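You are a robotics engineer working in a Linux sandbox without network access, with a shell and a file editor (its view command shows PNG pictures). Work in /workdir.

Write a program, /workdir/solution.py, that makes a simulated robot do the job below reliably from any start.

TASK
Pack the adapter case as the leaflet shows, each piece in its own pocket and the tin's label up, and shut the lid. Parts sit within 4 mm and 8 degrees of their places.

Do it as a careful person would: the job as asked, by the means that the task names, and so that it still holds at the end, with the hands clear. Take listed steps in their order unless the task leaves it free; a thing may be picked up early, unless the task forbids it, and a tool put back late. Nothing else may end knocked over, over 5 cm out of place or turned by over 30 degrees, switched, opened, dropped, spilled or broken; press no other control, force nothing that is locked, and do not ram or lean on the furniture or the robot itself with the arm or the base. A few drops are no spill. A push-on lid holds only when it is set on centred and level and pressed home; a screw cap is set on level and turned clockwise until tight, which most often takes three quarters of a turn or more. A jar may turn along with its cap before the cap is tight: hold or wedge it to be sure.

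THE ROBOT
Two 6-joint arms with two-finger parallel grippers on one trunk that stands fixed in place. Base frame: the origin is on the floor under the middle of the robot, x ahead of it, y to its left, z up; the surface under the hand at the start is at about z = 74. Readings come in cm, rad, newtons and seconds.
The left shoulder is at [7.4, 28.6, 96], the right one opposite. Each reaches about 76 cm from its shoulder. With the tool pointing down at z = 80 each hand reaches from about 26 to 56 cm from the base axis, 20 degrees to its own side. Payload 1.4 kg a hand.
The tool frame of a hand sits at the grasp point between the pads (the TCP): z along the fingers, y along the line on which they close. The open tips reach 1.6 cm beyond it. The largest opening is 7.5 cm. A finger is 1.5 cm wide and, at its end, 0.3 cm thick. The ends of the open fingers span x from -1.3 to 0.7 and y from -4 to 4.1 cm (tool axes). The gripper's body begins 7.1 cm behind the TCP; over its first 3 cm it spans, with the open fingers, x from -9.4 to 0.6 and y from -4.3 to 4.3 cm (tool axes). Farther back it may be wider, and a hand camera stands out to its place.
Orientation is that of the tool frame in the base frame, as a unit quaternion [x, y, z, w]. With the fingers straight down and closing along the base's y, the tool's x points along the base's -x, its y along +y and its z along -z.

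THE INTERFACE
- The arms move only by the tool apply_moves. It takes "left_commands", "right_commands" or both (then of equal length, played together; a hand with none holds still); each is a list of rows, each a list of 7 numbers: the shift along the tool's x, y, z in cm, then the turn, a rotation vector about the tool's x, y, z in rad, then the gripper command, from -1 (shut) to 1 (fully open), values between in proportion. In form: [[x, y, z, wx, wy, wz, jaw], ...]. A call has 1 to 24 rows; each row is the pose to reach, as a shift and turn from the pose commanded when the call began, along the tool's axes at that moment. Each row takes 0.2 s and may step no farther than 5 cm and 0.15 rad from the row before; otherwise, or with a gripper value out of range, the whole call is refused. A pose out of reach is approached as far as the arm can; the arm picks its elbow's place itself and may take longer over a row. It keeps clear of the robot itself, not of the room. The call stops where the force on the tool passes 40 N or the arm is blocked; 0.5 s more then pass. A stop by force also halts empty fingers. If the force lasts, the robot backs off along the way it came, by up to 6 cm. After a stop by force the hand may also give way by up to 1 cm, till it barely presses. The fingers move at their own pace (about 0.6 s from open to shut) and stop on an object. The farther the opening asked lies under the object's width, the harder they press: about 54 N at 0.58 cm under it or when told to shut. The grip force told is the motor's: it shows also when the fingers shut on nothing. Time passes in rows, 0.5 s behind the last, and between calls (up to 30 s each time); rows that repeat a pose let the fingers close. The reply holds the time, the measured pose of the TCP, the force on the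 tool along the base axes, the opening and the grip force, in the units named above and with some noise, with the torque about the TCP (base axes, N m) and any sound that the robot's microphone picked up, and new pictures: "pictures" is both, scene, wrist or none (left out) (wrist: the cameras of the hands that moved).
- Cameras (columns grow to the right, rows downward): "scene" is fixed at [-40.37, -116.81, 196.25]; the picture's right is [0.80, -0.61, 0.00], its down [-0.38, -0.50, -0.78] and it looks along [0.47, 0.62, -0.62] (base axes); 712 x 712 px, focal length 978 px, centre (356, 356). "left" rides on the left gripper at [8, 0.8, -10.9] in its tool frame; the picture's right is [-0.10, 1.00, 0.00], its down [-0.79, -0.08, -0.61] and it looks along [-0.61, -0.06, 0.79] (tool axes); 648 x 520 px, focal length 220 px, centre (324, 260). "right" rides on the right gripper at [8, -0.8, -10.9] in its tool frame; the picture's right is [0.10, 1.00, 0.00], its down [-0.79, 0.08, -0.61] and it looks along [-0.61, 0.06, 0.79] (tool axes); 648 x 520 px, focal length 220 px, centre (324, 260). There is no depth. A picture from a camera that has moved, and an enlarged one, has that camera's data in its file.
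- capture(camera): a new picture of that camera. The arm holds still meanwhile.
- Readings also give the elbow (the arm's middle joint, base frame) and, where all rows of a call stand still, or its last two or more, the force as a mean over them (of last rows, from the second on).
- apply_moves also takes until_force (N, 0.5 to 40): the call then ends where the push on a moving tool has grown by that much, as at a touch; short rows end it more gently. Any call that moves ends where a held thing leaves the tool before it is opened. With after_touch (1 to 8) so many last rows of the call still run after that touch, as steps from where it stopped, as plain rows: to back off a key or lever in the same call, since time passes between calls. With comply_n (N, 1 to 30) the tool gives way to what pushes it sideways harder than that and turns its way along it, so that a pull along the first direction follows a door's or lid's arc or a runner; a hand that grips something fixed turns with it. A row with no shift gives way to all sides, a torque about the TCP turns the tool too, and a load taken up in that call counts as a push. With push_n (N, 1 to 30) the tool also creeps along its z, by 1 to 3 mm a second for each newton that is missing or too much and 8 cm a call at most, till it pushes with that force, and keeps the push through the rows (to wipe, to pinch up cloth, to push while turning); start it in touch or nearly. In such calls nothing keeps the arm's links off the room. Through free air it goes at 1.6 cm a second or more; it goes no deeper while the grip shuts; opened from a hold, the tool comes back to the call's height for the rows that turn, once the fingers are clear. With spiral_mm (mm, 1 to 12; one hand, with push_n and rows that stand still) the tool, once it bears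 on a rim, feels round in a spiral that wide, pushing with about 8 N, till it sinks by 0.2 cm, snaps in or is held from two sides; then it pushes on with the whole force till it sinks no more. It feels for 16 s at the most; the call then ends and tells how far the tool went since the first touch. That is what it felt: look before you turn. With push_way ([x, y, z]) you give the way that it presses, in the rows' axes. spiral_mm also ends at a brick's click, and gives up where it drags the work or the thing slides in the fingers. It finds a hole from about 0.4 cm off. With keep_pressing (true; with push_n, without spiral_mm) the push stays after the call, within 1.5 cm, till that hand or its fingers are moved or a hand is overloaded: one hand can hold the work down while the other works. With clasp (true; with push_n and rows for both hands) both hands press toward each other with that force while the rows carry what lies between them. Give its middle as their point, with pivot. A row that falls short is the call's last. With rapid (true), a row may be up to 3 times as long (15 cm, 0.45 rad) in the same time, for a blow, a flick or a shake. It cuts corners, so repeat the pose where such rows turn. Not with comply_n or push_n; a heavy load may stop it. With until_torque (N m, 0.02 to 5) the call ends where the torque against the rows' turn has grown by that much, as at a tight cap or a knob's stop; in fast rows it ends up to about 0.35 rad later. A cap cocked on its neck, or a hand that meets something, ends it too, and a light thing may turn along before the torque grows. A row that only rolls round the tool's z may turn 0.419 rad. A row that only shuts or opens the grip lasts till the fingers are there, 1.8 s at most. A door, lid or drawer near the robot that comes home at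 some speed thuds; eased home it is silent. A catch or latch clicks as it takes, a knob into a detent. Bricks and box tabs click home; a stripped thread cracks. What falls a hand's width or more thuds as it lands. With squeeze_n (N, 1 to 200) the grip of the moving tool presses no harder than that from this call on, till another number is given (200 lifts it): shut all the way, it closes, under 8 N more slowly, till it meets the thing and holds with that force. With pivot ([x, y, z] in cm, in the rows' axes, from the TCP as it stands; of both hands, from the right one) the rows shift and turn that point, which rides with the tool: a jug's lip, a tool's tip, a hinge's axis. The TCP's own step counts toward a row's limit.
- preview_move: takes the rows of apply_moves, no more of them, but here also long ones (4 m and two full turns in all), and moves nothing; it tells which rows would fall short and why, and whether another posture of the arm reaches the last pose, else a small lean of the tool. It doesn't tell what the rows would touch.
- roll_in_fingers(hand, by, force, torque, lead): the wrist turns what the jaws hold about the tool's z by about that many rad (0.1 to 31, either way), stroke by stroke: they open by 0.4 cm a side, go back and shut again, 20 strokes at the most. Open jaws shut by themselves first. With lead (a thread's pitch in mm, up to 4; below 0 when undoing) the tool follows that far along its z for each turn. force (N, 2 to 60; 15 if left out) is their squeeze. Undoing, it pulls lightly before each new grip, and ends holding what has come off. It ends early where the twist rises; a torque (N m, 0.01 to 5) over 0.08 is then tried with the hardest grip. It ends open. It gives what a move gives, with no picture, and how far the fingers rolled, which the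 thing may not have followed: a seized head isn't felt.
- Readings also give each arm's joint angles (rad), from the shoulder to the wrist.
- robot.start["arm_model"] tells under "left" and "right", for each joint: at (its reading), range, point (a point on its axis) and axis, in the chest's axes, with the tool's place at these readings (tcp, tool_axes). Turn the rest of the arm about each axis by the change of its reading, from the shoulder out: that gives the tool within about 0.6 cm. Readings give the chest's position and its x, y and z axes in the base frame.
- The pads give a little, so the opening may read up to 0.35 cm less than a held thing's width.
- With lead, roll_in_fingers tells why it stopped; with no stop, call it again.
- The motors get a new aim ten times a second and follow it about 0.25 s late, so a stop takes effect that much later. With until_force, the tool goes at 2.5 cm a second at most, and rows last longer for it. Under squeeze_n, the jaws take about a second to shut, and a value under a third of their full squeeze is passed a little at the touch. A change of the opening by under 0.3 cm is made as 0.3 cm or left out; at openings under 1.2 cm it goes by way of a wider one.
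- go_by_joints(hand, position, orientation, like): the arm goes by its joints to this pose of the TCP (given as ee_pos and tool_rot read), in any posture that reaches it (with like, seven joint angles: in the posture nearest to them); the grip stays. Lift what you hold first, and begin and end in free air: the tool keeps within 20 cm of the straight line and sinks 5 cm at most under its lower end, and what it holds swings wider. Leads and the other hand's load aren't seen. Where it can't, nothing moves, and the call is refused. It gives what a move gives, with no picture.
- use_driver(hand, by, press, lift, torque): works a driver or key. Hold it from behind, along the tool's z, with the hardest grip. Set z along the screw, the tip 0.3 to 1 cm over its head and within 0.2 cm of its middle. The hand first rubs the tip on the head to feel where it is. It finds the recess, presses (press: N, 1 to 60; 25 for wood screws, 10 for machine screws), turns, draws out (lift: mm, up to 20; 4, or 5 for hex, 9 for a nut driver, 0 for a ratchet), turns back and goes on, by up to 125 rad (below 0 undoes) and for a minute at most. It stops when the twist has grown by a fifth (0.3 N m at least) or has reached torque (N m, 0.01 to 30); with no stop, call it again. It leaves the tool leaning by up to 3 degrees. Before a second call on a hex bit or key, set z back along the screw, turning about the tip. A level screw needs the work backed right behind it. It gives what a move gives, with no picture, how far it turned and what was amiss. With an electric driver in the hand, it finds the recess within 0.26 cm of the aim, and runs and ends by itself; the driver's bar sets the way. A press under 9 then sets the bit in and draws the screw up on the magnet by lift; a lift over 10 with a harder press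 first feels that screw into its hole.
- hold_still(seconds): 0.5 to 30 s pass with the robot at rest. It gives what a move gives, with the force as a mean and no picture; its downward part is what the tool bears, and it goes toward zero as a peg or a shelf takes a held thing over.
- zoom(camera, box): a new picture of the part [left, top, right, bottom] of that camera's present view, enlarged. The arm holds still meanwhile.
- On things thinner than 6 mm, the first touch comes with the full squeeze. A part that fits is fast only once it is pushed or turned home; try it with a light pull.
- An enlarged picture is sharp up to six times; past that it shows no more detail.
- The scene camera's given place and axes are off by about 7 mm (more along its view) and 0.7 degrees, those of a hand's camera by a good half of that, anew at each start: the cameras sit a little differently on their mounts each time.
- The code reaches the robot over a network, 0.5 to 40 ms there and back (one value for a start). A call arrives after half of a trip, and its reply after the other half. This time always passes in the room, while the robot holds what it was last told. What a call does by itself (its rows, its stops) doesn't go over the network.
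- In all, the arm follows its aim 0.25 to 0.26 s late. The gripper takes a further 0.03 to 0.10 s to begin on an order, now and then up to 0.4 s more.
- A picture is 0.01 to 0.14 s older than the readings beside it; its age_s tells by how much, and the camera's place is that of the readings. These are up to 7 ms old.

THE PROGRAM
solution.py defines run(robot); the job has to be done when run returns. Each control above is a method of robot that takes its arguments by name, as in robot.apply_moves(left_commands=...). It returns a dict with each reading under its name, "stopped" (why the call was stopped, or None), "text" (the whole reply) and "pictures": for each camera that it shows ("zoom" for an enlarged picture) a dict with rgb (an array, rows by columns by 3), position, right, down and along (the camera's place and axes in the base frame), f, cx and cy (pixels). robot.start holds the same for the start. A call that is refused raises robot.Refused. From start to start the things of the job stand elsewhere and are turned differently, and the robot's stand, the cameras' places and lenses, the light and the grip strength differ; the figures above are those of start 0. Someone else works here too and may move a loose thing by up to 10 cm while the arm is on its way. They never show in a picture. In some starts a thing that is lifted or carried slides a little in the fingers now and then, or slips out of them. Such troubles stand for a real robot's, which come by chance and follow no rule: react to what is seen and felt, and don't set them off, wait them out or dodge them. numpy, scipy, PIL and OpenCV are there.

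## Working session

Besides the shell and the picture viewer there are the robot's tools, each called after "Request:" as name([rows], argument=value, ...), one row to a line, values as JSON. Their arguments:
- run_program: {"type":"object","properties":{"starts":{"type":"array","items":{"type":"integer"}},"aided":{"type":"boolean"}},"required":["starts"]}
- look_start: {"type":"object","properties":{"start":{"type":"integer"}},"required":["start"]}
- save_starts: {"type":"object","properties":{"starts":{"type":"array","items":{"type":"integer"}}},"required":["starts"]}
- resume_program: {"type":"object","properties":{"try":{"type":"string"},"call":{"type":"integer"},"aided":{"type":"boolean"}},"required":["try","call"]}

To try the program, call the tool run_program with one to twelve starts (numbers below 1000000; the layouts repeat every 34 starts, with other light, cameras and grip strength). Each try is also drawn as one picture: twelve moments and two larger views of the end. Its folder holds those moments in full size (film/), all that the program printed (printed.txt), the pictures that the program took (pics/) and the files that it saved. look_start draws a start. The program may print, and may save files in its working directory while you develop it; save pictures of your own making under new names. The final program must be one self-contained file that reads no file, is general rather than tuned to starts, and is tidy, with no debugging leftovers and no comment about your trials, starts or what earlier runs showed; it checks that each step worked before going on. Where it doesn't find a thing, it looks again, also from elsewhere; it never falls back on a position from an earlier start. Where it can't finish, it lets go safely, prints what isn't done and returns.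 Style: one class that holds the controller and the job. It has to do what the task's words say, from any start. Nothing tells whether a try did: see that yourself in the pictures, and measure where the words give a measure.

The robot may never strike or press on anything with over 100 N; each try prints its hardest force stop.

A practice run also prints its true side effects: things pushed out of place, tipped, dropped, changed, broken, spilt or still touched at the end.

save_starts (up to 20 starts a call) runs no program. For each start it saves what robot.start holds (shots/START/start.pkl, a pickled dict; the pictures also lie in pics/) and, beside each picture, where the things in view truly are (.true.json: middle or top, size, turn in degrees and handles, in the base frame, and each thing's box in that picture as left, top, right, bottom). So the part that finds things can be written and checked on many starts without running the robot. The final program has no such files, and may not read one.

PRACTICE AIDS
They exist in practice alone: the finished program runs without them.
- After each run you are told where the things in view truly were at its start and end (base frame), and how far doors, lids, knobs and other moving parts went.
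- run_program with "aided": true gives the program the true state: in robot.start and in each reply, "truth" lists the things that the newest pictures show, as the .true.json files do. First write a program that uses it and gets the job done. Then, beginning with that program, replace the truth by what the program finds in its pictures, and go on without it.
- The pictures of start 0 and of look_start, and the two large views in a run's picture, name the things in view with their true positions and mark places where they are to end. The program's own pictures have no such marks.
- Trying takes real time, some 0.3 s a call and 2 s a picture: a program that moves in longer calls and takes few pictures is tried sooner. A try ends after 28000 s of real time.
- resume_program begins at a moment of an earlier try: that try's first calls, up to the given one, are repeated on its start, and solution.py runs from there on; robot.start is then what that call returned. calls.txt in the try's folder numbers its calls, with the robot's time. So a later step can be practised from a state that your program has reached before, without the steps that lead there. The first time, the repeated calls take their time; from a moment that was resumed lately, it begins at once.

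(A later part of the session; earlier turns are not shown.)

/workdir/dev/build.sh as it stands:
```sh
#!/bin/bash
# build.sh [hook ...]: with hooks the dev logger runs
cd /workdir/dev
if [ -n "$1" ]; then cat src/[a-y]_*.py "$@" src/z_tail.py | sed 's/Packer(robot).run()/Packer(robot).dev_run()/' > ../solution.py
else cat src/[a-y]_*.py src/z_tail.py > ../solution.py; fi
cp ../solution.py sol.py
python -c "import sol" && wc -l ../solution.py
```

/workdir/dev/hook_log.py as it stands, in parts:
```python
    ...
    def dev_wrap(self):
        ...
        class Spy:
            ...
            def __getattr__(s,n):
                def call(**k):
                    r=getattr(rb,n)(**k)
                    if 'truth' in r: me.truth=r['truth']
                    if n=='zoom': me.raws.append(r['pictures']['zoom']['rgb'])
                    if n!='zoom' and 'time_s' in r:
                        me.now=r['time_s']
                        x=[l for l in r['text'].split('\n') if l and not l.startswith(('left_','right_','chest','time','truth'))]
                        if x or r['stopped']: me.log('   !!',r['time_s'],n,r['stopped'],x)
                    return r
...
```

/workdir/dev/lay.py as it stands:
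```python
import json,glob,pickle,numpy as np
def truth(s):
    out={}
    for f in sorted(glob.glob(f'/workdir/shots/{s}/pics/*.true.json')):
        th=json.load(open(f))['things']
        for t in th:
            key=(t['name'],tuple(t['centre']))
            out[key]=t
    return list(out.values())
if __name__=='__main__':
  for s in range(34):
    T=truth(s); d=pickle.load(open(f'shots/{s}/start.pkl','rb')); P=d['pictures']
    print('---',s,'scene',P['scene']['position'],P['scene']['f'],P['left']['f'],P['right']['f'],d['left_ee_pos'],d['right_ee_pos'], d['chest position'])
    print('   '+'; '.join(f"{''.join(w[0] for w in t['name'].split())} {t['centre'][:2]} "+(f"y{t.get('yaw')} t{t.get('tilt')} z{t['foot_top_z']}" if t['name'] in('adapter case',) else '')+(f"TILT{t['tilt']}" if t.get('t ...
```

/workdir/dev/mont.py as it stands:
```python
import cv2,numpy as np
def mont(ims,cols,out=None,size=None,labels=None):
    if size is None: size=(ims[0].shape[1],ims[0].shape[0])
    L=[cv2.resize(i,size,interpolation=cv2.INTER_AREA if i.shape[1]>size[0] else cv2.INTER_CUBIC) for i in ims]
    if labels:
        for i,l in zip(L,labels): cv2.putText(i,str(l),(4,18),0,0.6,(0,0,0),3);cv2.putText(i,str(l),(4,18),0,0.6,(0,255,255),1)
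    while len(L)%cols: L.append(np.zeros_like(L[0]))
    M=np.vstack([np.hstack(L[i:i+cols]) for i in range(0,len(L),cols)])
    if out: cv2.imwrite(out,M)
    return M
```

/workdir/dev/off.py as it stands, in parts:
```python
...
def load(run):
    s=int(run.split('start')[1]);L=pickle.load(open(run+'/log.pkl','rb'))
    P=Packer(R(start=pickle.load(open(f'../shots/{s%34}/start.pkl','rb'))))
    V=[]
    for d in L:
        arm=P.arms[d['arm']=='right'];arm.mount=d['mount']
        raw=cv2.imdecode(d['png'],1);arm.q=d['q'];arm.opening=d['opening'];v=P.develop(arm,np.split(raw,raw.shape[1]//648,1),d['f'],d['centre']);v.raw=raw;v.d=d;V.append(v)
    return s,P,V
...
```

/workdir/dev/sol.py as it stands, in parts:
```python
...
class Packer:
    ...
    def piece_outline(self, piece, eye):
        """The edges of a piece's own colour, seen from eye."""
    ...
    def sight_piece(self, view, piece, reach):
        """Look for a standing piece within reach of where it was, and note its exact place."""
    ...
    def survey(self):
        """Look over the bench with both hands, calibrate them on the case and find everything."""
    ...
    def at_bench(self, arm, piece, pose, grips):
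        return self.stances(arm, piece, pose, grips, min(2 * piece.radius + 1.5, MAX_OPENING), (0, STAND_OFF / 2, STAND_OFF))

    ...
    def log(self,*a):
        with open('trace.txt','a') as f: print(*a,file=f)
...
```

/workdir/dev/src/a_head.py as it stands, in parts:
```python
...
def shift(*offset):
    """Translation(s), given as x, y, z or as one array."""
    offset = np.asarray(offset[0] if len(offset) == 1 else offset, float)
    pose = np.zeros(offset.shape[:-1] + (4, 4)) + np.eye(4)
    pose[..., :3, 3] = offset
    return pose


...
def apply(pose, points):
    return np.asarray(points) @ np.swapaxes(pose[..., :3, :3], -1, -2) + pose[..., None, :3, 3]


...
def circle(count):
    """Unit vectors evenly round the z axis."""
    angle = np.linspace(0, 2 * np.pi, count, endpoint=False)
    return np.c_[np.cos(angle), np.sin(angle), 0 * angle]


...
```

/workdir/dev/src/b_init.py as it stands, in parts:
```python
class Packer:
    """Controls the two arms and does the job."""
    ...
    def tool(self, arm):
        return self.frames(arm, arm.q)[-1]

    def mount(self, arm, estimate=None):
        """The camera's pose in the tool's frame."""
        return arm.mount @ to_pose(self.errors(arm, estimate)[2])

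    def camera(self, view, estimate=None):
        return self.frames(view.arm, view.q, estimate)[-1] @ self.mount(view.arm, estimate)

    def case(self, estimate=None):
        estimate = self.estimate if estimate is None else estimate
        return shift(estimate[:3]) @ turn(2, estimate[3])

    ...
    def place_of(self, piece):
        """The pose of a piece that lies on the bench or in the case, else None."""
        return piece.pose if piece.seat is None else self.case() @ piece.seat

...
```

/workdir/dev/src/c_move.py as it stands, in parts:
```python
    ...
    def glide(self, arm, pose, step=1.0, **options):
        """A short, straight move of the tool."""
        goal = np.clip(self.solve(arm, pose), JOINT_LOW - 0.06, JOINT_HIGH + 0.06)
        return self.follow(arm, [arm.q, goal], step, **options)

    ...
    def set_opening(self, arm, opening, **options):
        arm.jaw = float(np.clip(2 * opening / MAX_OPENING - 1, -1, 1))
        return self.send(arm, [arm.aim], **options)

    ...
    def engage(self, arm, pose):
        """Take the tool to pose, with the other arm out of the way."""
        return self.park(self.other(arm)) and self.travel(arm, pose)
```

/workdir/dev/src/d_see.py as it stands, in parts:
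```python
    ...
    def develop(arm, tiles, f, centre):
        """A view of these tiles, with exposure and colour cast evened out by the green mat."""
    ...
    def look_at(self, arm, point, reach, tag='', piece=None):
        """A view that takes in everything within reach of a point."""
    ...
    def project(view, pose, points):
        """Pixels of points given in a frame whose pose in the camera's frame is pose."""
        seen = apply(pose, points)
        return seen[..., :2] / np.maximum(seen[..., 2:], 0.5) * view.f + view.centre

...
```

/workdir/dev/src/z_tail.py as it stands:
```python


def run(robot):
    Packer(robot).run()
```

```bash
cd /workdir/dev; grep -v "spot_piece\|wide" ../runs/013_start2/trace.txt | cut -c1-130 | head -90; grep -v "spot_piece\|wide" ../runs/013_start13/trace.txt | grep "servo\|fit_p" | cut -c1-130
cat > lg.py <<'E'
from off import *
import sys,copy
def openrun(run):
    run=glob.glob(f'../runs/{run}*')[0] if '/' not in run else run
    s=int(run.split('start')[1]);L=pickle.load(open(run+'/log.pkl','rb'));return s,L
def restore(s,d):
    P=Packer(R(start=pickle.load(open(f'../shots/{s%34}/start.pkl','rb'))));P.log=lambda *a:None
    arm=P.arms[d['arm']=='right'];arm.mount=d['mount'];arm.home,arm.home_point=d['home'];arm.q=d['q'];arm.opening=d['opening'];arm.gain=d['gain']
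    P.estimate=d['est'].copy();P.covariance=d['cov'].copy();P.leaflet=d['leaflet'];P.lid_angle=d['lid'];P.case_known=d['known'];arm.case_views=3*d['known']
    for p,o in zip(P.pieces,d['pieces']): p.pose,p.seat=copy.deepcopy((o.pose,o.seat))
    by={p.name:p for p in P.pieces}
    if d['held']: arm.held=R(piece=by[d['held'][0]],pose=d['held'][1].copy())
    raw=cv2.imdecode(d['png'],1);v=P.develop(arm,np.split(raw,raw.shape[1]//648,1),d['f'],d['centre']);v.raw=raw
    return P,v,by.get(d['piece'])
def draw(P,v,im,pose,outline,col=(0,0,255)):
    for e in outline(inv(pose)[:3,3]):
        for u in P.project(v,pose,e.points):
            if abs(u).max()<5000: cv2.circle(im,tuple(np.round(u).astype(int)),2,col,-1)
def show(items,cols=4,size=(432,347),out='m0.png',over=True):
    ims=[];lab=[]
    for run,ks in items:
        s,L=openrun(run)
        for k in ks:
            d=L[k];P,v,p=restore(s,d);im=v.raw[...,::-1].copy();fb=inv(P.camera(v))
            if over:
                if P.case_known: draw(P,v,im,fb@P.case(),P.case_outline,(255,0,255))
                for q in P.pieces:
                    pose=inv(P.mount(v.arm))@v.arm.held.pose if v.arm.held and v.arm.held.piece is q else None if P.place_of(q) is None else fb@P.place_of(q)
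                    if pose is not None and (q is p or p is None): draw(P,v,im,pose,lambda e:P.piece_outline(q,e))
            ims.append(im);lab.append(f"{s}:{k} {d['tag']} {d['piece']}")
    mont(ims,cols,out,size,lab)
if __name__=='__main__':
    a=sys.argv[1:];kw={}
    if a[0]=='-n': kw['over']=False;a=a[1:]
    if a[0]=='-w': kw.update(cols=2,size=(864,347));a=a[1:]
    if a[0]=='-b': kw.update(cols=3,size=(600,481));a=a[1:]
    show([(r,eval('np.r_['+k+']')) for r,k in zip(a[::2],a[1::2])],**kw)
E
```

```text
   !! 2.2 apply_moves None ["left joints allow a turn about the tool's z of: [2.094, -2.094]"]
   !! 4.3 apply_moves None ["right joints allow a turn about the tool's z of: [2.094, -2.094]"]
   !! 6.0 apply_moves None ["left joints allow a turn about the tool's z of: [2.094, -2.094]"]
   !! 8.3 apply_moves None ["left joints allow a turn about the tool's z of: [1.92, -2.094]"]
   !! 10.7 apply_moves None ["left joints allow a turn about the tool's z of: [2.094, -2.094]"]
   !! 12.8 apply_moves None ["left joints allow a turn about the tool's z of: [2.618, -1.571]"]
   sight_fingertips [] 1.1338843192535 0.0s
   !! 16.8 apply_moves None ["left joints allow a turn about the tool's z of: [2.094, -2.094]"]
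   !! 18.5 apply_moves None ["right joints allow a turn about the tool's z of: [2.094, -2.094]"]
   !! 20.8 apply_moves None ["right joints allow a turn about the tool's z of: [2.094, -1.92]"]
   !! 23.1 apply_moves None ["right joints allow a turn about the tool's z of: [2.094, -2.094]"]
   !! 25.1 apply_moves None ["right joints allow a turn about the tool's z of: [1.571, -2.618]"]
   sight_fingertips [] 5.955286770529724 0.0s
   sight_case [] False 0.2s
   sight_case [] False 0.2s
   find_leaflet [] 0.7468738 0.3s
   !! 36.3 apply_moves None ["right joints allow a turn about the tool's z of: [2.618, -1.571]"]
   !! 39.4 apply_moves None ["right joints allow a turn about the tool's z of: [3.491, -0.698]"]
   find_leaflet [] 0.73887455 0.3s
   find_pieces [] True 5.0s
   plan_pick ['large ring'] ('left', 'tilt 0', array([45.9, 19.2, 76.6])) 0.2s
   !! 45.8 apply_moves None ["left joints allow a turn about the tool's z of: [2.094, -2.094]"]
   !! 49.8 apply_moves None ["right joints allow a turn about the tool's z of: [2.793, -1.396]"]
   !! 53.7 apply_moves None ["right joints allow a turn about the tool's z of: [2.094, -2.094]"]
   !! 57.2 apply_moves None ["left joints allow a turn about the tool's z of: [2.094, -2.094]"]
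  view 9 ('pick', 'large ring') left 57.2
   fit_piece ['large ring'] 57 0.59 0.0s
   !! 59.1 apply_moves None ["left joints allow a turn about the tool's z of: [2.094, -2.094]"]
  view 10 ('pick', 'large ring') left 59.1
   fit_piece ['large ring'] 46 0.48 0.0s
   !! 60.5 apply_moves None ["left joints allow a turn about the tool's z of: [2.094, -2.094]"]
  view 11 ('shut', 'large ring') left 60.5
   fit_piece ['large ring'] 34 0.42 0.0s
   !! 62.1 apply_moves None ["left joints allow a turn about the tool's z of: [2.094, -2.094]"]
   grasp ['left', 'large ring'] True 4.4s
   pick ['large ring'] True 23.5s
   !! 65.1 apply_moves None ["left joints allow a turn about the tool's z of: [3.316, -0.698]"]
  view 12 ('place', 'large ring') left 65.1
   fit_piece ['large ring'] 41 0.51 0.0s
servo large ring [-0.18 -0.41] 5.63 0.7
   !! 67.5 apply_moves None ["left joints allow a turn about the tool's z of: [3.316, -0.698]"]
  view 13 ('place', 'large ring') left 67.5
   fit_piece ['large ring'] 45 0.56 0.0s
servo large ring [ 0.04 -0.1 ] 2.6 0.6
   !! 68.3 apply_moves None ["left joints allow a turn about the tool's z of: [3.316, -0.698]"]
  view 14 ('place', 'large ring') left 68.3
   fit_piece ['large ring'] 44 0.54 0.0s
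servo large ring [0.08 0.08] 2.56 0.3
   !! 69.2 apply_moves None ["left joints allow a turn about the tool's z of: [3.316, -0.873]"]
  view 15 ('place', 'large ring') left 69.2
   fit_piece ['large ring'] 43 0.52 0.0s
servo large ring [0.07 0.06] 2.59 0.7
   !! 70.3 apply_moves None ["left joints allow a turn about the tool's z of: [3.316, -0.873]"]
  view 16 ('place', 'large ring') left 70.3
   fit_piece ['large ring'] 52 0.63 0.0s
servo large ring [-0.01  0.01] 2.0 0.1
   !! 71.2 apply_moves None ["left joints allow a turn about the tool's z of: [3.316, -0.873]"]
  view 17 ('place', 'large ring') left 71.2
   fit_piece ['large ring'] 50 0.60 0.0s
servo large ring [-0.18  0.08] 1.85 0.5
   !! 72.4 apply_moves None ["left joints allow a turn about the tool's z of: [3.316, -0.873]"]
   !! 73.9 apply_moves None ["left joints allow a turn about the tool's z of: [3.316, -0.873]"]
  view 18 ('after', 'large ring') left 73.9
   release ['left', 'large ring'] True 3.5s
   place ['left'] True 23.0s
   plan_pick ['small ring'] ('left', 'tilt 22', array([55.8,  6.7, 76.5])) 0.2s
   !! 75.7 apply_moves None ["left joints allow a turn about the tool's z of: [3.316, -0.873]"]
   !! 79.0 apply_moves None ["left joints allow a turn about the tool's z of: [2.094, -2.094]"]
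  view 19 ('pick', 'small ring') left 79.0
   fit_piece ['small ring'] 53 0.55 0.0s
   !! 80.9 apply_moves None ["left joints allow a turn about the tool's z of: [2.094, -2.094]"]
  view 20 ('pick', 'small ring') left 80.9
   fit_piece ['small ring'] 62 0.65 0.0s
   !! 81.7 apply_moves None ["left joints allow a turn about the tool's z of: [2.094, -2.094]"]
  view 21 ('pick', 'small ring') left 81.7
   fit_piece ['small ring'] 65 0.68 0.0s
   !! 82.6 apply_moves None ["left joints allow a turn about the tool's z of: [2.094, -2.094]"]
  view 22 ('pick', 'small ring') left 82.6
   fit_piece ['small ring'] 64 0.70 0.0s
   !! 83.5 apply_moves None ["left joints allow a turn about the tool's z of: [2.094, -2.094]"]
  view 23 ('pick', 'small ring') left 83.5
   fit_piece ['small ring'] 63 0.68 0.0s
   !! 84.4 apply_moves None ["left joints allow a turn about the tool's z of: [2.094, -2.094]"]
  view 24 ('pick', 'small ring') left 84.4
   fit_piece ['small ring'] 61 0.64 0.0s
   !! 85.9 apply_moves None ["left joints allow a turn about the tool's z of: [2.094, -2.094]"]
  view 25 ('shut', 'small ring') left 85.9
   fit_piece ['small ring'] 53 0.65 0.0s
   !! 87.5 apply_moves None ["left joints allow a turn about the tool's z of: [2.094, -2.094]"]
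   grasp ['left', 'small ring'] True 5.5s
   fit_piece ['large ring'] 50 0.52 0.0s
   fit_piece ['large ring'] 51 0.53 0.0s
   fit_piece ['large ring'] 40 0.49 0.0s
   fit_piece ['large ring'] 38 0.47 0.1s
servo large ring [-0.22 -0.04] 5.29 0.7
   fit_piece ['large ring'] 43 0.52 0.0s
servo large ring [-0.02 -0.01] 3.13 0.8
   fit_piece ['large ring'] 44 0.54 0.0s
servo large ring [0.03 0.04] 2.01 0.4
   fit_piece ['large ring'] 42 0.51 0.0s
servo large ring [0.02 0.03] 2.02 0.3
   fit_piece ['large ring'] 42 0.52 0.0s
servo large ring [0.01 0.01] 2.04 0.2
   fit_piece ['large ring'] 43 0.53 0.0s
servo large ring [0. 0.] 2.05 0.3
   fit_piece ['large ring'] 45 0.56 0.0s
servo large ring [-0.01  0.03] 2.07 0.3
   fit_piece ['large ring'] 49 0.60 0.0s
servo large ring [-0.01  0.07] 2.06 0.5
   fit_piece ['large ring'] 44 0.54 0.0s
servo large ring [-0.01  0.07] 2.04 0.1
   fit_piece ['large ring'] 40 0.49 0.0s
servo large ring [-0.01  0.09] 2.04 0.2
```

```bash
cd /workdir/dev; sed -i "s/'chest','time','truth'))/'chest','time','truth','left joints allow','right joints allow'))/" hook_log.py; grep "view\|servo" ../runs/013_start2/trace.txt | tail -22 | tr '\n' ';' | cut -c1-1200; python lg.py 013_start2 9,11,12,16,18,20,31,33,34,35,37,39
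```

```text
  view 25 ('shut', 'small ring') left 85.9;  view 26 ('place', 'small ring') left 89.4;servo small ring [-0.04  0.09] 5.71 0.3;  view 27 ('place', 'small ring') left 91.8;servo small ring [-0.12  0.17] 3.2 0.8;  view 28 ('place', 'small ring') left 93.0;servo small ring [ 0.1  -0.02] 2.65 0.2;  view 29 ('place', 'small ring') left 94.4;servo small ring [-0.06  0.07] 1.98 0.4;  view 30 ('place', 'small ring') left 95.3;servo small ring [-0.07  0.11] 1.67 0.4;  view 31 ('after', 'small ring') left 98.1;  view 32 ('pick', 'large hub') left 103.2;  view 33 ('pick', 'large hub') left 104.3;  view 34 ('pick', 'large hub') left 105.9;  view 35 ('pick', 'large hub') left 106.8;  view 36 ('shut', 'large hub') left 108.3;  view 37 ('place', 'large hub') left 113.8;servo large hub [-0.07 -0.39] 4.59 0.9;  view 38 ('place', 'large hub') left 115.1;servo large hub [ 0.02 -0.07] 3.85 0.3;  view 39 ('place', 'large hub') left 117.3;
```

View /workdir/dev/m0.png

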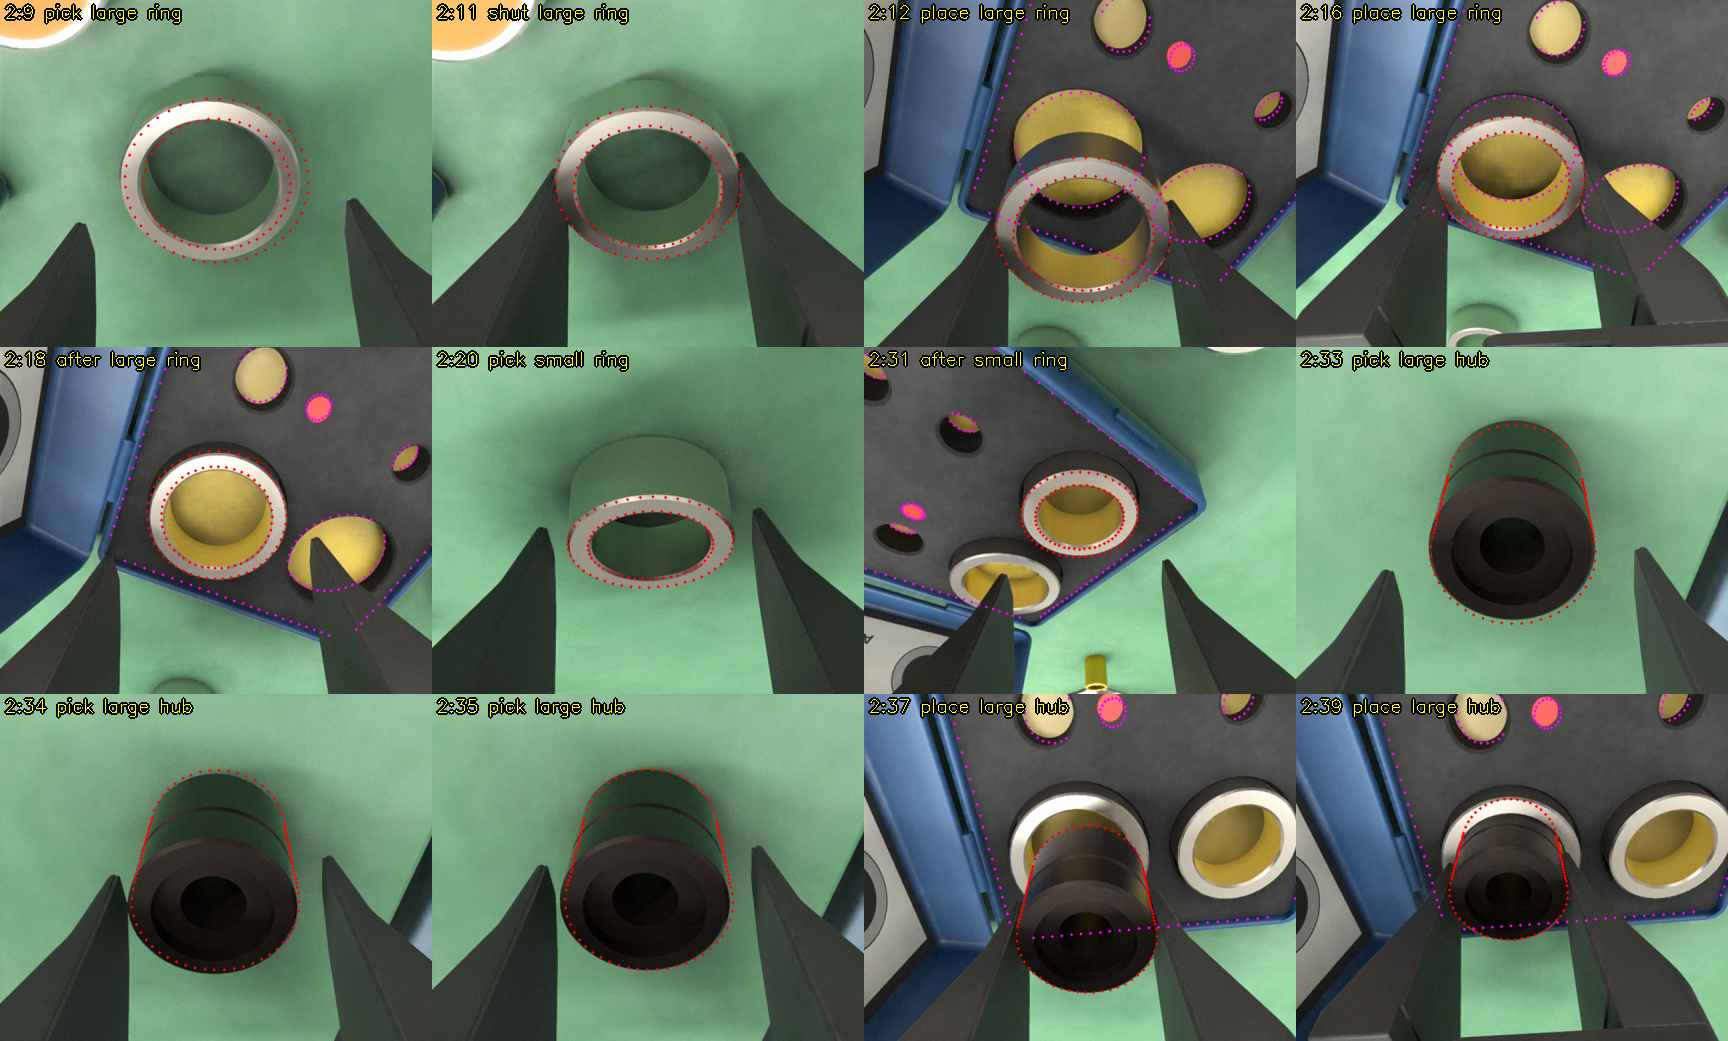

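```bash
cd /workdir/dev; cat > hook_c2.py <<'E'

    def run(self):
        self.survey()
        for piece in self.pieces:
            if piece.pose is None: continue
            grips=self.grips(piece)
            for gi in (0,7,11):
                opts=[(self.at_bench(a,piece,piece.pose,grips[gi:gi+1]),a) for a in self.arms]
                (m,t),arm=max(opts,key=lambda o:o[0][0][0]-0.02*norm(self.tool(o[1])[:3,3]-piece.pose[:3,3]))
                if np.isinf(m[0]): continue
                self.set_opening(arm,7.5)
                if not self.engage(arm,shift(0,0,2.5)@t[0]): continue
                v=self.look_at(arm,apply(piece.pose,[[0,0,piece.height/2]])[0],piece.radius+2.5,'pick',piece)
                self.sight_piece(v,piece,2.5)
                v=self.look_at(arm,apply(piece.pose,[[0,0,piece.height/2]])[0],1,'close',piece)
                self.glide(arm,shift(0,0,3)@self.tool(arm))
        print('done')
E
./build.sh hook_log.py hook_c2.py
```

```text
1136 ../solution.py
```

Request:
run_program(starts=[2,18])

```text
start 2: the program ran to its end; ended at 234 s after 186 calls; force stops 0; side effects: none; picture: runs/014_start2/film.png
truly, at the start (base frame, cm): adapter case middle [34.0, 3.5, 75.3], turned -175.0 degrees; large pilot ring middle [46.0, 19.4, 75.1], turned 94.0 degrees; large drive hub middle [31.6, 35.9, 76.1], turned -14.0 degrees; small pilot ring middle [56.3, 6.9, 75.1], turned -45.0 degrees; small drive hub middle [27.0, 21.0, 75.9], turned -81.0 degrees; red injector sleeve middle [30.3, -26.5, 75.6], turned -51.0 degrees; yellow injector sleeve middle [57.9, -8.1, 75.6], turned 111.0 degrees; purple injector sleeve middle [51.5, -27.9, 75.6], turned 68.0 degrees; blue injector sleeve middle [32.9, -34.2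, 75.6], turned -81.0 degrees; brass adapter middle [43.7, -24.3, 76.1], turned 174.0 degrees; brass adapter middle [40.6, -18.1, 76.1], turned -128.0 degrees; seal tin middle [37.8, 17.3, 75.3], turned -105.0 degrees; blue square plug middle [29.0, 62.3, 74.8], turned 180.0 degrees; yellow square plug middle [24.0, 62.3, 74.8], turned 180.0 degrees; red square plug middle [34.0, 62.3, 74.8], turned 180.0 degrees; green square plug middle [39.0, 62.3, 74.8], turned 180.0 degrees
truly, at the end (base frame, cm): adapter case middle [34.0, 3.5, 75.3], turned -175.0 degrees; large pilot ring middle [46.0, 19.4, 75.1], turned 94.0 degrees; large drive hub middle [31.6, 35.9, 76.1], turned -14.0 degrees; small pilot ring middle [56.3, 6.9, 75.1], turned -45.0 degrees; small drive hub middle [27.0, 21.0, 75.9], turned -81.0 degrees; red injector sleeve middle [22.1, -26.0, 75.6], turned -52.0 degrees; yellow injector sleeve middle [57.9, -8.1, 75.6], turned 111.0 degrees; purple injector sleeve middle [51.5, -27.9, 75.6], turned 68.0 degrees; blue injector sleeve middle [32.9, -34.2, 75.6], turned -81.0 degrees; brass adapter middle [43.7, -24.3, 76.1], turned 174.0 degrees; brass adapter middle [40.6, -18.1, 76.1], turned -128.0 degrees; seal tin middle [37.8, 17.3, 75.3], turned -105.0 degrees; adapter case lid middle [35.2, -8.6, 83.3], turned to 105.0 degrees (shut 0.0, open 105.0); o-ring carton middle [36.5, -64.5, 74.8], turned -96.0 degrees; nozzle carton middle [45.5, -64.5, 74.9], turned -82.0 degrees; brown mailer left inner wall middle [33.0, -76.9, 74.1], turned to -0.0 degrees (shut 90.0, open 0.0)
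truly, parts that move: adapter case lid turns from 0 (shut) to 105 (open) degrees: 105 at the start, 105 to 105 on the way, 105 at the end; brown mailer left inner wall turns from 90 (shut) to 0 (open) degrees: -0 at the start, -0 to -0 on the way, -0 at the end
done

start 18: the program ran to its end; ended at 208 s after 169 calls; force stops 0; side effects: none; picture: runs/014_start18/film.png
truly, at the start (base frame, cm): adapter case middle [39.1, 4.5, 75.3], turned -80.0 degrees; large pilot ring middle [35.7, 33.9, 75.1], turned 63.0 degrees; large drive hub middle [24.8, 19.6, 76.1], turned 61.0 degrees; small pilot ring middle [20.1, 5.9, 75.1], turned 3.0 degrees; small drive hub middle [47.8, 30.2, 75.9], turned 159.0 degrees; red injector sleeve middle [39.4, -14.0, 75.6], turned -5.0 degrees; yellow injector sleeve middle [25.5, -13.8, 75.6], turned -136.0 degrees; purple injector sleeve middle [38.0, -39.6, 75.6], turned -130.0 degrees; blue injector sleeve middle [33.8, -14.9, 75.6], turned -112.0 degrees; brass adapter middle [25.7, -7.4, 76.1], turned -113.0 degrees; brass adapter middle [19.8, -24.3, 76.1], turned 152.0 degrees; seal tin middle [26.6, 34.5, 75.3], turned -117.0 degrees; adapter case lid middle [51.1, 6.6, 83.3], turned to 105.0 degrees (shut 0.0, open 105.0); leaflet middle [66.4, -20.8, 87.3], turned -84.0 degrees
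truly, at the end (base frame, cm): adapter case middle [39.1, 4.5, 75.3], turned -80.0 degrees; large pilot ring middle [35.7, 33.9, 75.1], turned 63.0 degrees; large drive hub middle [24.8, 19.6, 76.1], turned 61.0 degrees; small pilot ring middle [20.1, 5.9, 75.1], turned 3.0 degrees; small drive hub middle [47.8, 30.2, 75.9], turned 159.0 degrees; red injector sleeve middle [35.2, -20.9, 75.6], turned -16.0 degrees; yellow injector sleeve middle [25.5, -13.8, 75.6], turned -136.0 degrees; purple injector sleeve middle [38.0, -39.6, 75.6], turned -130.0 degrees; blue injector sleeve middle [33.8, -14.9, 75.6], turned -112.0 degrees; brass adapter middle [25.7, -7.4, 76.1], turned -113.0 degrees; brass adapter middle [19.8, -24.3, 76.1], turned 152.0 degrees; seal tin middle [26.6, 34.5, 75.3], turned -117.0 degrees; o-ring carton middle [31.5, -59.5, 74.8], turned -96.0 degrees; nozzle carton middle [40.5, -59.5, 74.9], turned -82.0 degrees; blue square plug middle [24.0, 67.3, 74.8], turned 180.0 degrees; yellow square plug middle [19.0, 67.3, 74.8], turned 180.0 degrees
truly, parts that move: adapter case lid turns from 0 (shut) to 105 (open) degrees: 105 at the start, 105 to 105 on the way, 105 at the end
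done
```

```bash
cd /workdir/dev; ls; wc -l src/*; cat build.sh; cat src/a_head.py
```

```text
G.pkl
b1.py
build.sh
cal.pkl
e1.py
e2.py
err.pkl
f1.py
f2.py
fit0.pkl
g1.py
hook_c2.py
hook_collect.py
hook_log.py
k1.py
kin.py
lay.py
lay2.py
lg.py
m0.png
m1.png
mont.py
o1.py
off.py
r1.py
sol.py
src
t1.py
t2.py
t3.py
t4.py
t5.py
t6.py
t7.py
t8.py
v0.py
  215 src/a_head.py
   85 src/b_init.py
  150 src/c_move.py
  115 src/d_see.py
  112 src/e_case.py
  111 src/f_pieces.py
   87 src/g_survey.py
   79 src/h_plan.py
   97 src/i_act.py
   13 src/j_job.py
    4 src/z_tail.py
 1068 total
#!/bin/bash
# build.sh [hook ...]: with hooks the dev logger runs
cd /workdir/dev
if [ -n "$1" ]; then cat src/[a-y]_*.py "$@" src/z_tail.py | sed 's/Packer(robot).run()/Packer(robot).dev_run()/' > ../solution.py
else cat src/[a-y]_*.py src/z_tail.py > ../solution.py; fi
cp ../solution.py sol.py
python -c "import sol" && wc -l ../solution.py
"""Pack the adapter case as its leaflet shows and shut the lid.

Lengths are in cm and poses are 4x4 matrices. The arms' readings are off by degrees, so the
errors of joints and camera mounts are learnt from views of the case, and each grasp and each
insertion is steered by what the hand's own camera sees.
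"""
from types import SimpleNamespace as Record

import cv2
import numpy as np
from numpy.linalg import inv, norm
from scipy.ndimage import map_coordinates
from scipy.optimize import least_squares
from scipy.spatial.transform import Rotation

TABLE = 74.0
JOINT_LOW = np.array([-2.52, -1.47, 0.50, -1.47, 0.10, -2.00])
JOINT_HIGH = np.array([2.95, 2.00, 2.98, 1.47, 3.04, 2.00])
MAX_OPENING = 7.5
FINGERTIP = 1.6
SQUEEZE = 30.0
TILTS = np.radians([0, 8, -8, 15, -15, 22, -22, 29, -29, 35, 40, 44, 48])
SPINS = np.radians(np.arange(0, 360, 7.5))
STAND_OFF = 3.2

# The case's frame: origin in the middle of its underside, y toward the hinge.
FOAM, RIM, CHAMFER = 2.3, 2.6, 0.18
INNER_WALLS = (11.06, 7.07)
HINGE = (0.0, 7.55, 2.6)
LID_BOX = ((-11.5, -15.2, 0.0), (11.5, 0.0, 3.7))
LID_OPEN = np.radians(105)
POCKETS = np.array([  # x, y, radius, height of the floor
    (-6.8, 3.0, 3.05, 1.1), (-6.8, -3.7, 2.55, 1.1),
    (-1.2, 3.6, 1.04, 0.9), (1.9, 3.6, 1.19, 0.9), (5.3, 3.6, 1.34, 0.9), (8.9, 3.6, 1.49, 0.9),
    (-1.4, -3.6, 0.735, 0.9), (1.8, -3.6, 0.735, 0.9), (7.4, -3.4, 2.655, 1.05)])
DOT_ROW, DOT_RADIUS = 1.2, 0.465
PIECES = (  # in the leaflet's order: name, colour, radius, bore, height, height to grip it at, pocket
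    ('large ring', 'white', 3.0, 2.4, 2.2, 1.75, 0), ('small ring', 'white', 2.5, 1.9, 2.2, 1.75, 1),
    ('large hub', 'dark', 2.25, 0.0, 4.2, 3.2, 0), ('small hub', 'dark', 1.75, 0.0, 3.8, 2.9, 1),
    ('red sleeve', 'red', 1.0, 0.7, 3.2, 2.2, 2), ('yellow sleeve', 'yellow', 1.15, 0.85, 3.2, 2.2, 3),
    ('purple sleeve', 'purple', 1.3, 1.0, 3.2, 2.2, 4), ('blue sleeve', 'blue', 1.45, 1.15, 3.2, 2.2, 5),
    ('first adapter', 'brass', 0.685, 0.0, 4.2, 3.6, 6), ('second adapter', 'brass', 0.685, 0.0, 4.2, 3.6, 7),
    ('tin', 'orange', 2.6, 0.0, 2.6, 1.9, 8))
LEAFLET_BOX = ((-21.0, 0.0, 0.0), (21.0, 5.0, 29.7))
LEAFLET_LEAN = np.radians(27)
CELL = 0.4
BENCH = np.stack(np.meshgrid(np.arange(4, 92, CELL), np.arange(-62, 66, CELL), [TABLE], indexing='ij'), -1)[:, :, 0]
MAT_COLOUR = np.array([0.46, 0.65, 0.50])
SHELF_BOX = ((-9.0, -45.5, 80.0), (15.2, 45.5, 86.7))


def turn(axis, angle):
    """Rotation(s) about the x, y or z axis (0, 1, 2)."""
    angle = np.asarray(angle, float)
    pose = np.zeros(angle.shape + (4, 4)) + np.eye(4)
    i, j = (axis + 1) % 3, (axis + 2) % 3
    pose[..., i, i] = pose[..., j, j] = np.cos(angle)
    pose[..., j, i], pose[..., i, j] = np.sin(angle), -np.sin(angle)
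    return pose


def shift(*offset):
    """Translation(s), given as x, y, z or as one array."""
    offset = np.asarray(offset[0] if len(offset) == 1 else offset, float)
    pose = np.zeros(offset.shape[:-1] + (4, 4)) + np.eye(4)
    pose[..., :3, 3] = offset
    return pose


def to_pose(vector):
    """The pose of a shift and a rotation vector."""
    pose = shift(vector[:3])
    pose[:3, :3] = Rotation.from_rotvec(vector[3:]).as_matrix()
    return pose


def to_vector(pose):
    """The shift and the rotation vector of pose(s)."""
    return np.concatenate([pose[..., :3, 3], Rotation.from_matrix(pose[..., :3, :3]).as_rotvec()], -1)


def apply(pose, points):
    return np.asarray(points) @ np.swapaxes(pose[..., :3, :3], -1, -2) + pose[..., None, :3, 3]


def unit(vectors):
    return vectors / (norm(vectors, axis=-1, keepdims=True) + 1e-12)


def circle(count):
    """Unit vectors evenly round the z axis."""
    angle = np.linspace(0, 2 * np.pi, count, endpoint=False)
    return np.c_[np.cos(angle), np.sin(angle), 0 * angle]


def corners(low, high):
    return np.array(np.meshgrid(*zip(low, high))).reshape(3, -1).T


def gap_beyond(excess):
    """Signed distance from a solid, given by how much points exceed each of its bounds."""
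    return norm(np.maximum(excess, 0), axis=-1) + np.minimum(excess.max(-1), 0)


def box_gap(points, pose, low, high):
    local = apply(inv(pose), points)
    return gap_beyond(np.maximum(low - local, local - high))


def cylinder_gap(points, pose, radius, height):
    x, y, z = np.moveaxis(apply(inv(pose), points), -1, 0)
    return gap_beyond(np.stack([np.hypot(x, y) - radius, np.maximum(-z, z - height)], -1))


def arm_frames(side, q):
    """Frames of upper arm, forearm, wrist and tool; side is 1 for right and -1 for left."""
    upper = shift(6, -30 * side, 96) @ turn(2, side * q[..., 0]) @ shift(2, 0, 0) @ turn(1, q[..., 1])
    fore = upper @ shift(0, 0, 26.4) @ turn(1, q[..., 2])
    wrist = fore @ shift(-6, 0, 24.5) @ turn(1, q[..., 3]) @ shift(0, 0, 7.4)
    hand = wrist @ turn(0, side * (q[..., 4] - np.pi / 2)) @ turn(2, side * q[..., 5])
    return upper, fore, wrist, hand @ shift(4.4, 0, 16.63)


def arm_angles(side, tool):
    """Joint angles for tool pose(s); out of reach, the elbow's comes out beyond its limit."""
    x, y, z = np.moveaxis((tool @ [-4.4, 0, -16.63, 1])[..., :3] - [6, -30 * side, 96], -1, 0)
    heading = np.arctan2(y, x)
    local = turn(2, -heading) @ tool
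    pitch = np.arctan2(local[..., 0, 2], local[..., 2, 2]) % (2 * np.pi)
    out, up = np.hypot(x, y) - 2 - 7.4 * np.sin(pitch), z - 7.4 * np.cos(pitch)
    first, second = 26.4, np.hypot(6, 24.5)
    bend = np.arccos(np.clip((out**2 + up**2 - first**2 - second**2) / (2 * first * second), -1, 1))
    shoulder = np.arctan2(out, up) - np.arctan2(second * np.sin(bend), first + second * np.cos(bend))
    elbow = bend + np.arctan2(6, 24.5)
    return np.stack([side * heading, shoulder, elbow, pitch - shoulder - elbow,
                     np.pi / 2 - side * np.arcsin(np.clip(local[..., 1, 2], -1, 1)),
                     side * np.arctan2(local[..., 1, 0], local[..., 1, 1])], -1)


def within_limits(q):
    return ((q > JOINT_LOW) & (q < JOINT_HIGH)).all(-1)


def pointing_down(yaw, tilt):
    """Tool orientation(s): fingers down, leaning toward the heading yaw by tilt."""
    return turn(2, yaw) @ turn(1, np.pi - np.asarray(tilt))


def hand_balls(side, opening):
    """Balls (x, y, z, radius) in the tool's frame that stand for fingers, body and camera."""
    balls = []
    for z, back, thick in ((1.4, -0.7, 0.34), (0.8, -1.2, 0.42), (0.1, -1.9, 0.55), (-0.7, -2.6, 0.7),
                           (-1.7, -3.6, 1.0), (-3.0, -5.4, 1.6), (-4.9, -9.4, 2.4)):
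        count = int((0.65 - back) / max(thick, 0.7)) + 1
        for x in np.linspace(0.65 - thick / 2, back + thick / 2, count):
            balls += [(x, sign * (opening + thick) / 2, z, thick / 2) for sign in (-1, 1)]
    balls += [(x, y, -7, 1.2) for x in np.linspace(-8.4, -0.4, 5) for y in (-3.3, -1.1, 1.1, 3.3)]
    balls += [(-4.4, 0, z, 3.1) for z in (-10, -13, -16, -19)]
    balls += [(x, -0.5 * side, -11, 0.7) for x in (0, 1.5, 3, 4.5, 6)]
    return np.array(balls + [(-8, 0, -9, 1.7), (8, -0.8 * side, -10.9, 1.8)])


def ramp(value, low, high):
    """0 at low and 1 at high, linear between."""
    return np.clip((value - low) / (high - low), 0, 1)


def colour_maps(rgb):
    """For each colour of the job, how well each pixel fits it (0 to 1); and some plain contrasts."""
    hue, saturation, value = cv2.split(cv2.cvtColor(rgb, cv2.COLOR_RGB2HSV))
    red, green, blue = cv2.split(rgb)

    def tone(middle, width, strong):
        off = abs((hue - middle + 180) % 360 - 180)
        return ramp(off, width + 8, width) * ramp(saturation, strong - 0.1, strong) * ramp(value, 0.08, 0.16)

    return {'green': tone(133, 32, 0.18) * ramp(value, 0.17, 0.25), 'red': tone(0, 12, 0.5),
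            'orange': tone(25, 9, 0.45), 'yellow': tone(50, 12, 0.5), 'purple': tone(283, 24, 0.3),
            'blue': tone(208, 16, 0.5), 'brass': tone(45, 24, 0.22) * ramp(saturation, 0.8, 0.68),
            'dark': ramp(value, 0.42, 0.3) * ramp(value * saturation, 0.13, 0.08),
            'white': ramp(value, 0.4, 0.5) * ramp(green / (red + 0.01), 1.2, 1.08) * ramp(saturation, 0.3, 0.2),
            'yellowness': np.minimum(red, green) - blue, 'blueness': blue - red, 'brightness': value}


def sample(image, pixels):
    return map_coordinates(image, [pixels[..., 1], pixels[..., 0]], order=1, prefilter=False)


def edge(contrast, points, outward, tangent=None):
    """Points of an outline, across which the map called contrast falls in the direction outward."""
    outward = np.broadcast_to(outward, points.shape)
    tangent = np.cross([0, 0, 1], outward) if tangent is None else np.broadcast_to(tangent, points.shape)
    return Record(contrast=contrast, points=points, outward=outward, tangent=tangent)


def slide(plan, pattern, reach, yaws):
    """Where on a plan of the bench a pattern, a function of its own x and y, fits best: score and pose."""
    half = int(reach / CELL)
    grid = BENCH[:2 * half + 1, :2 * half + 1] - BENCH[half, half]
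    best = Record(score=-np.inf)
    for yaw in yaws:
        weights = pattern(apply(turn(2, -yaw), grid)[..., :2]).astype(np.float32)
        scores = cv2.matchTemplate(plan, weights, cv2.TM_CCORR) / weights.clip(0).sum()
        i, j = np.unravel_index(scores.argmax(), scores.shape)
        if scores[i, j] > best.score:
            best = Record(score=scores[i, j], pose=shift(BENCH[i + half, j + half]) @ turn(2, yaw))
    return best


def frame_along(axis, toward):
    """Rotation(s) with z along axis and x as near as can be to toward."""
    y = unit(np.cross(axis, toward))
    return np.stack([np.cross(y, axis), y, np.broadcast_to(axis, y.shape)], -1)
```

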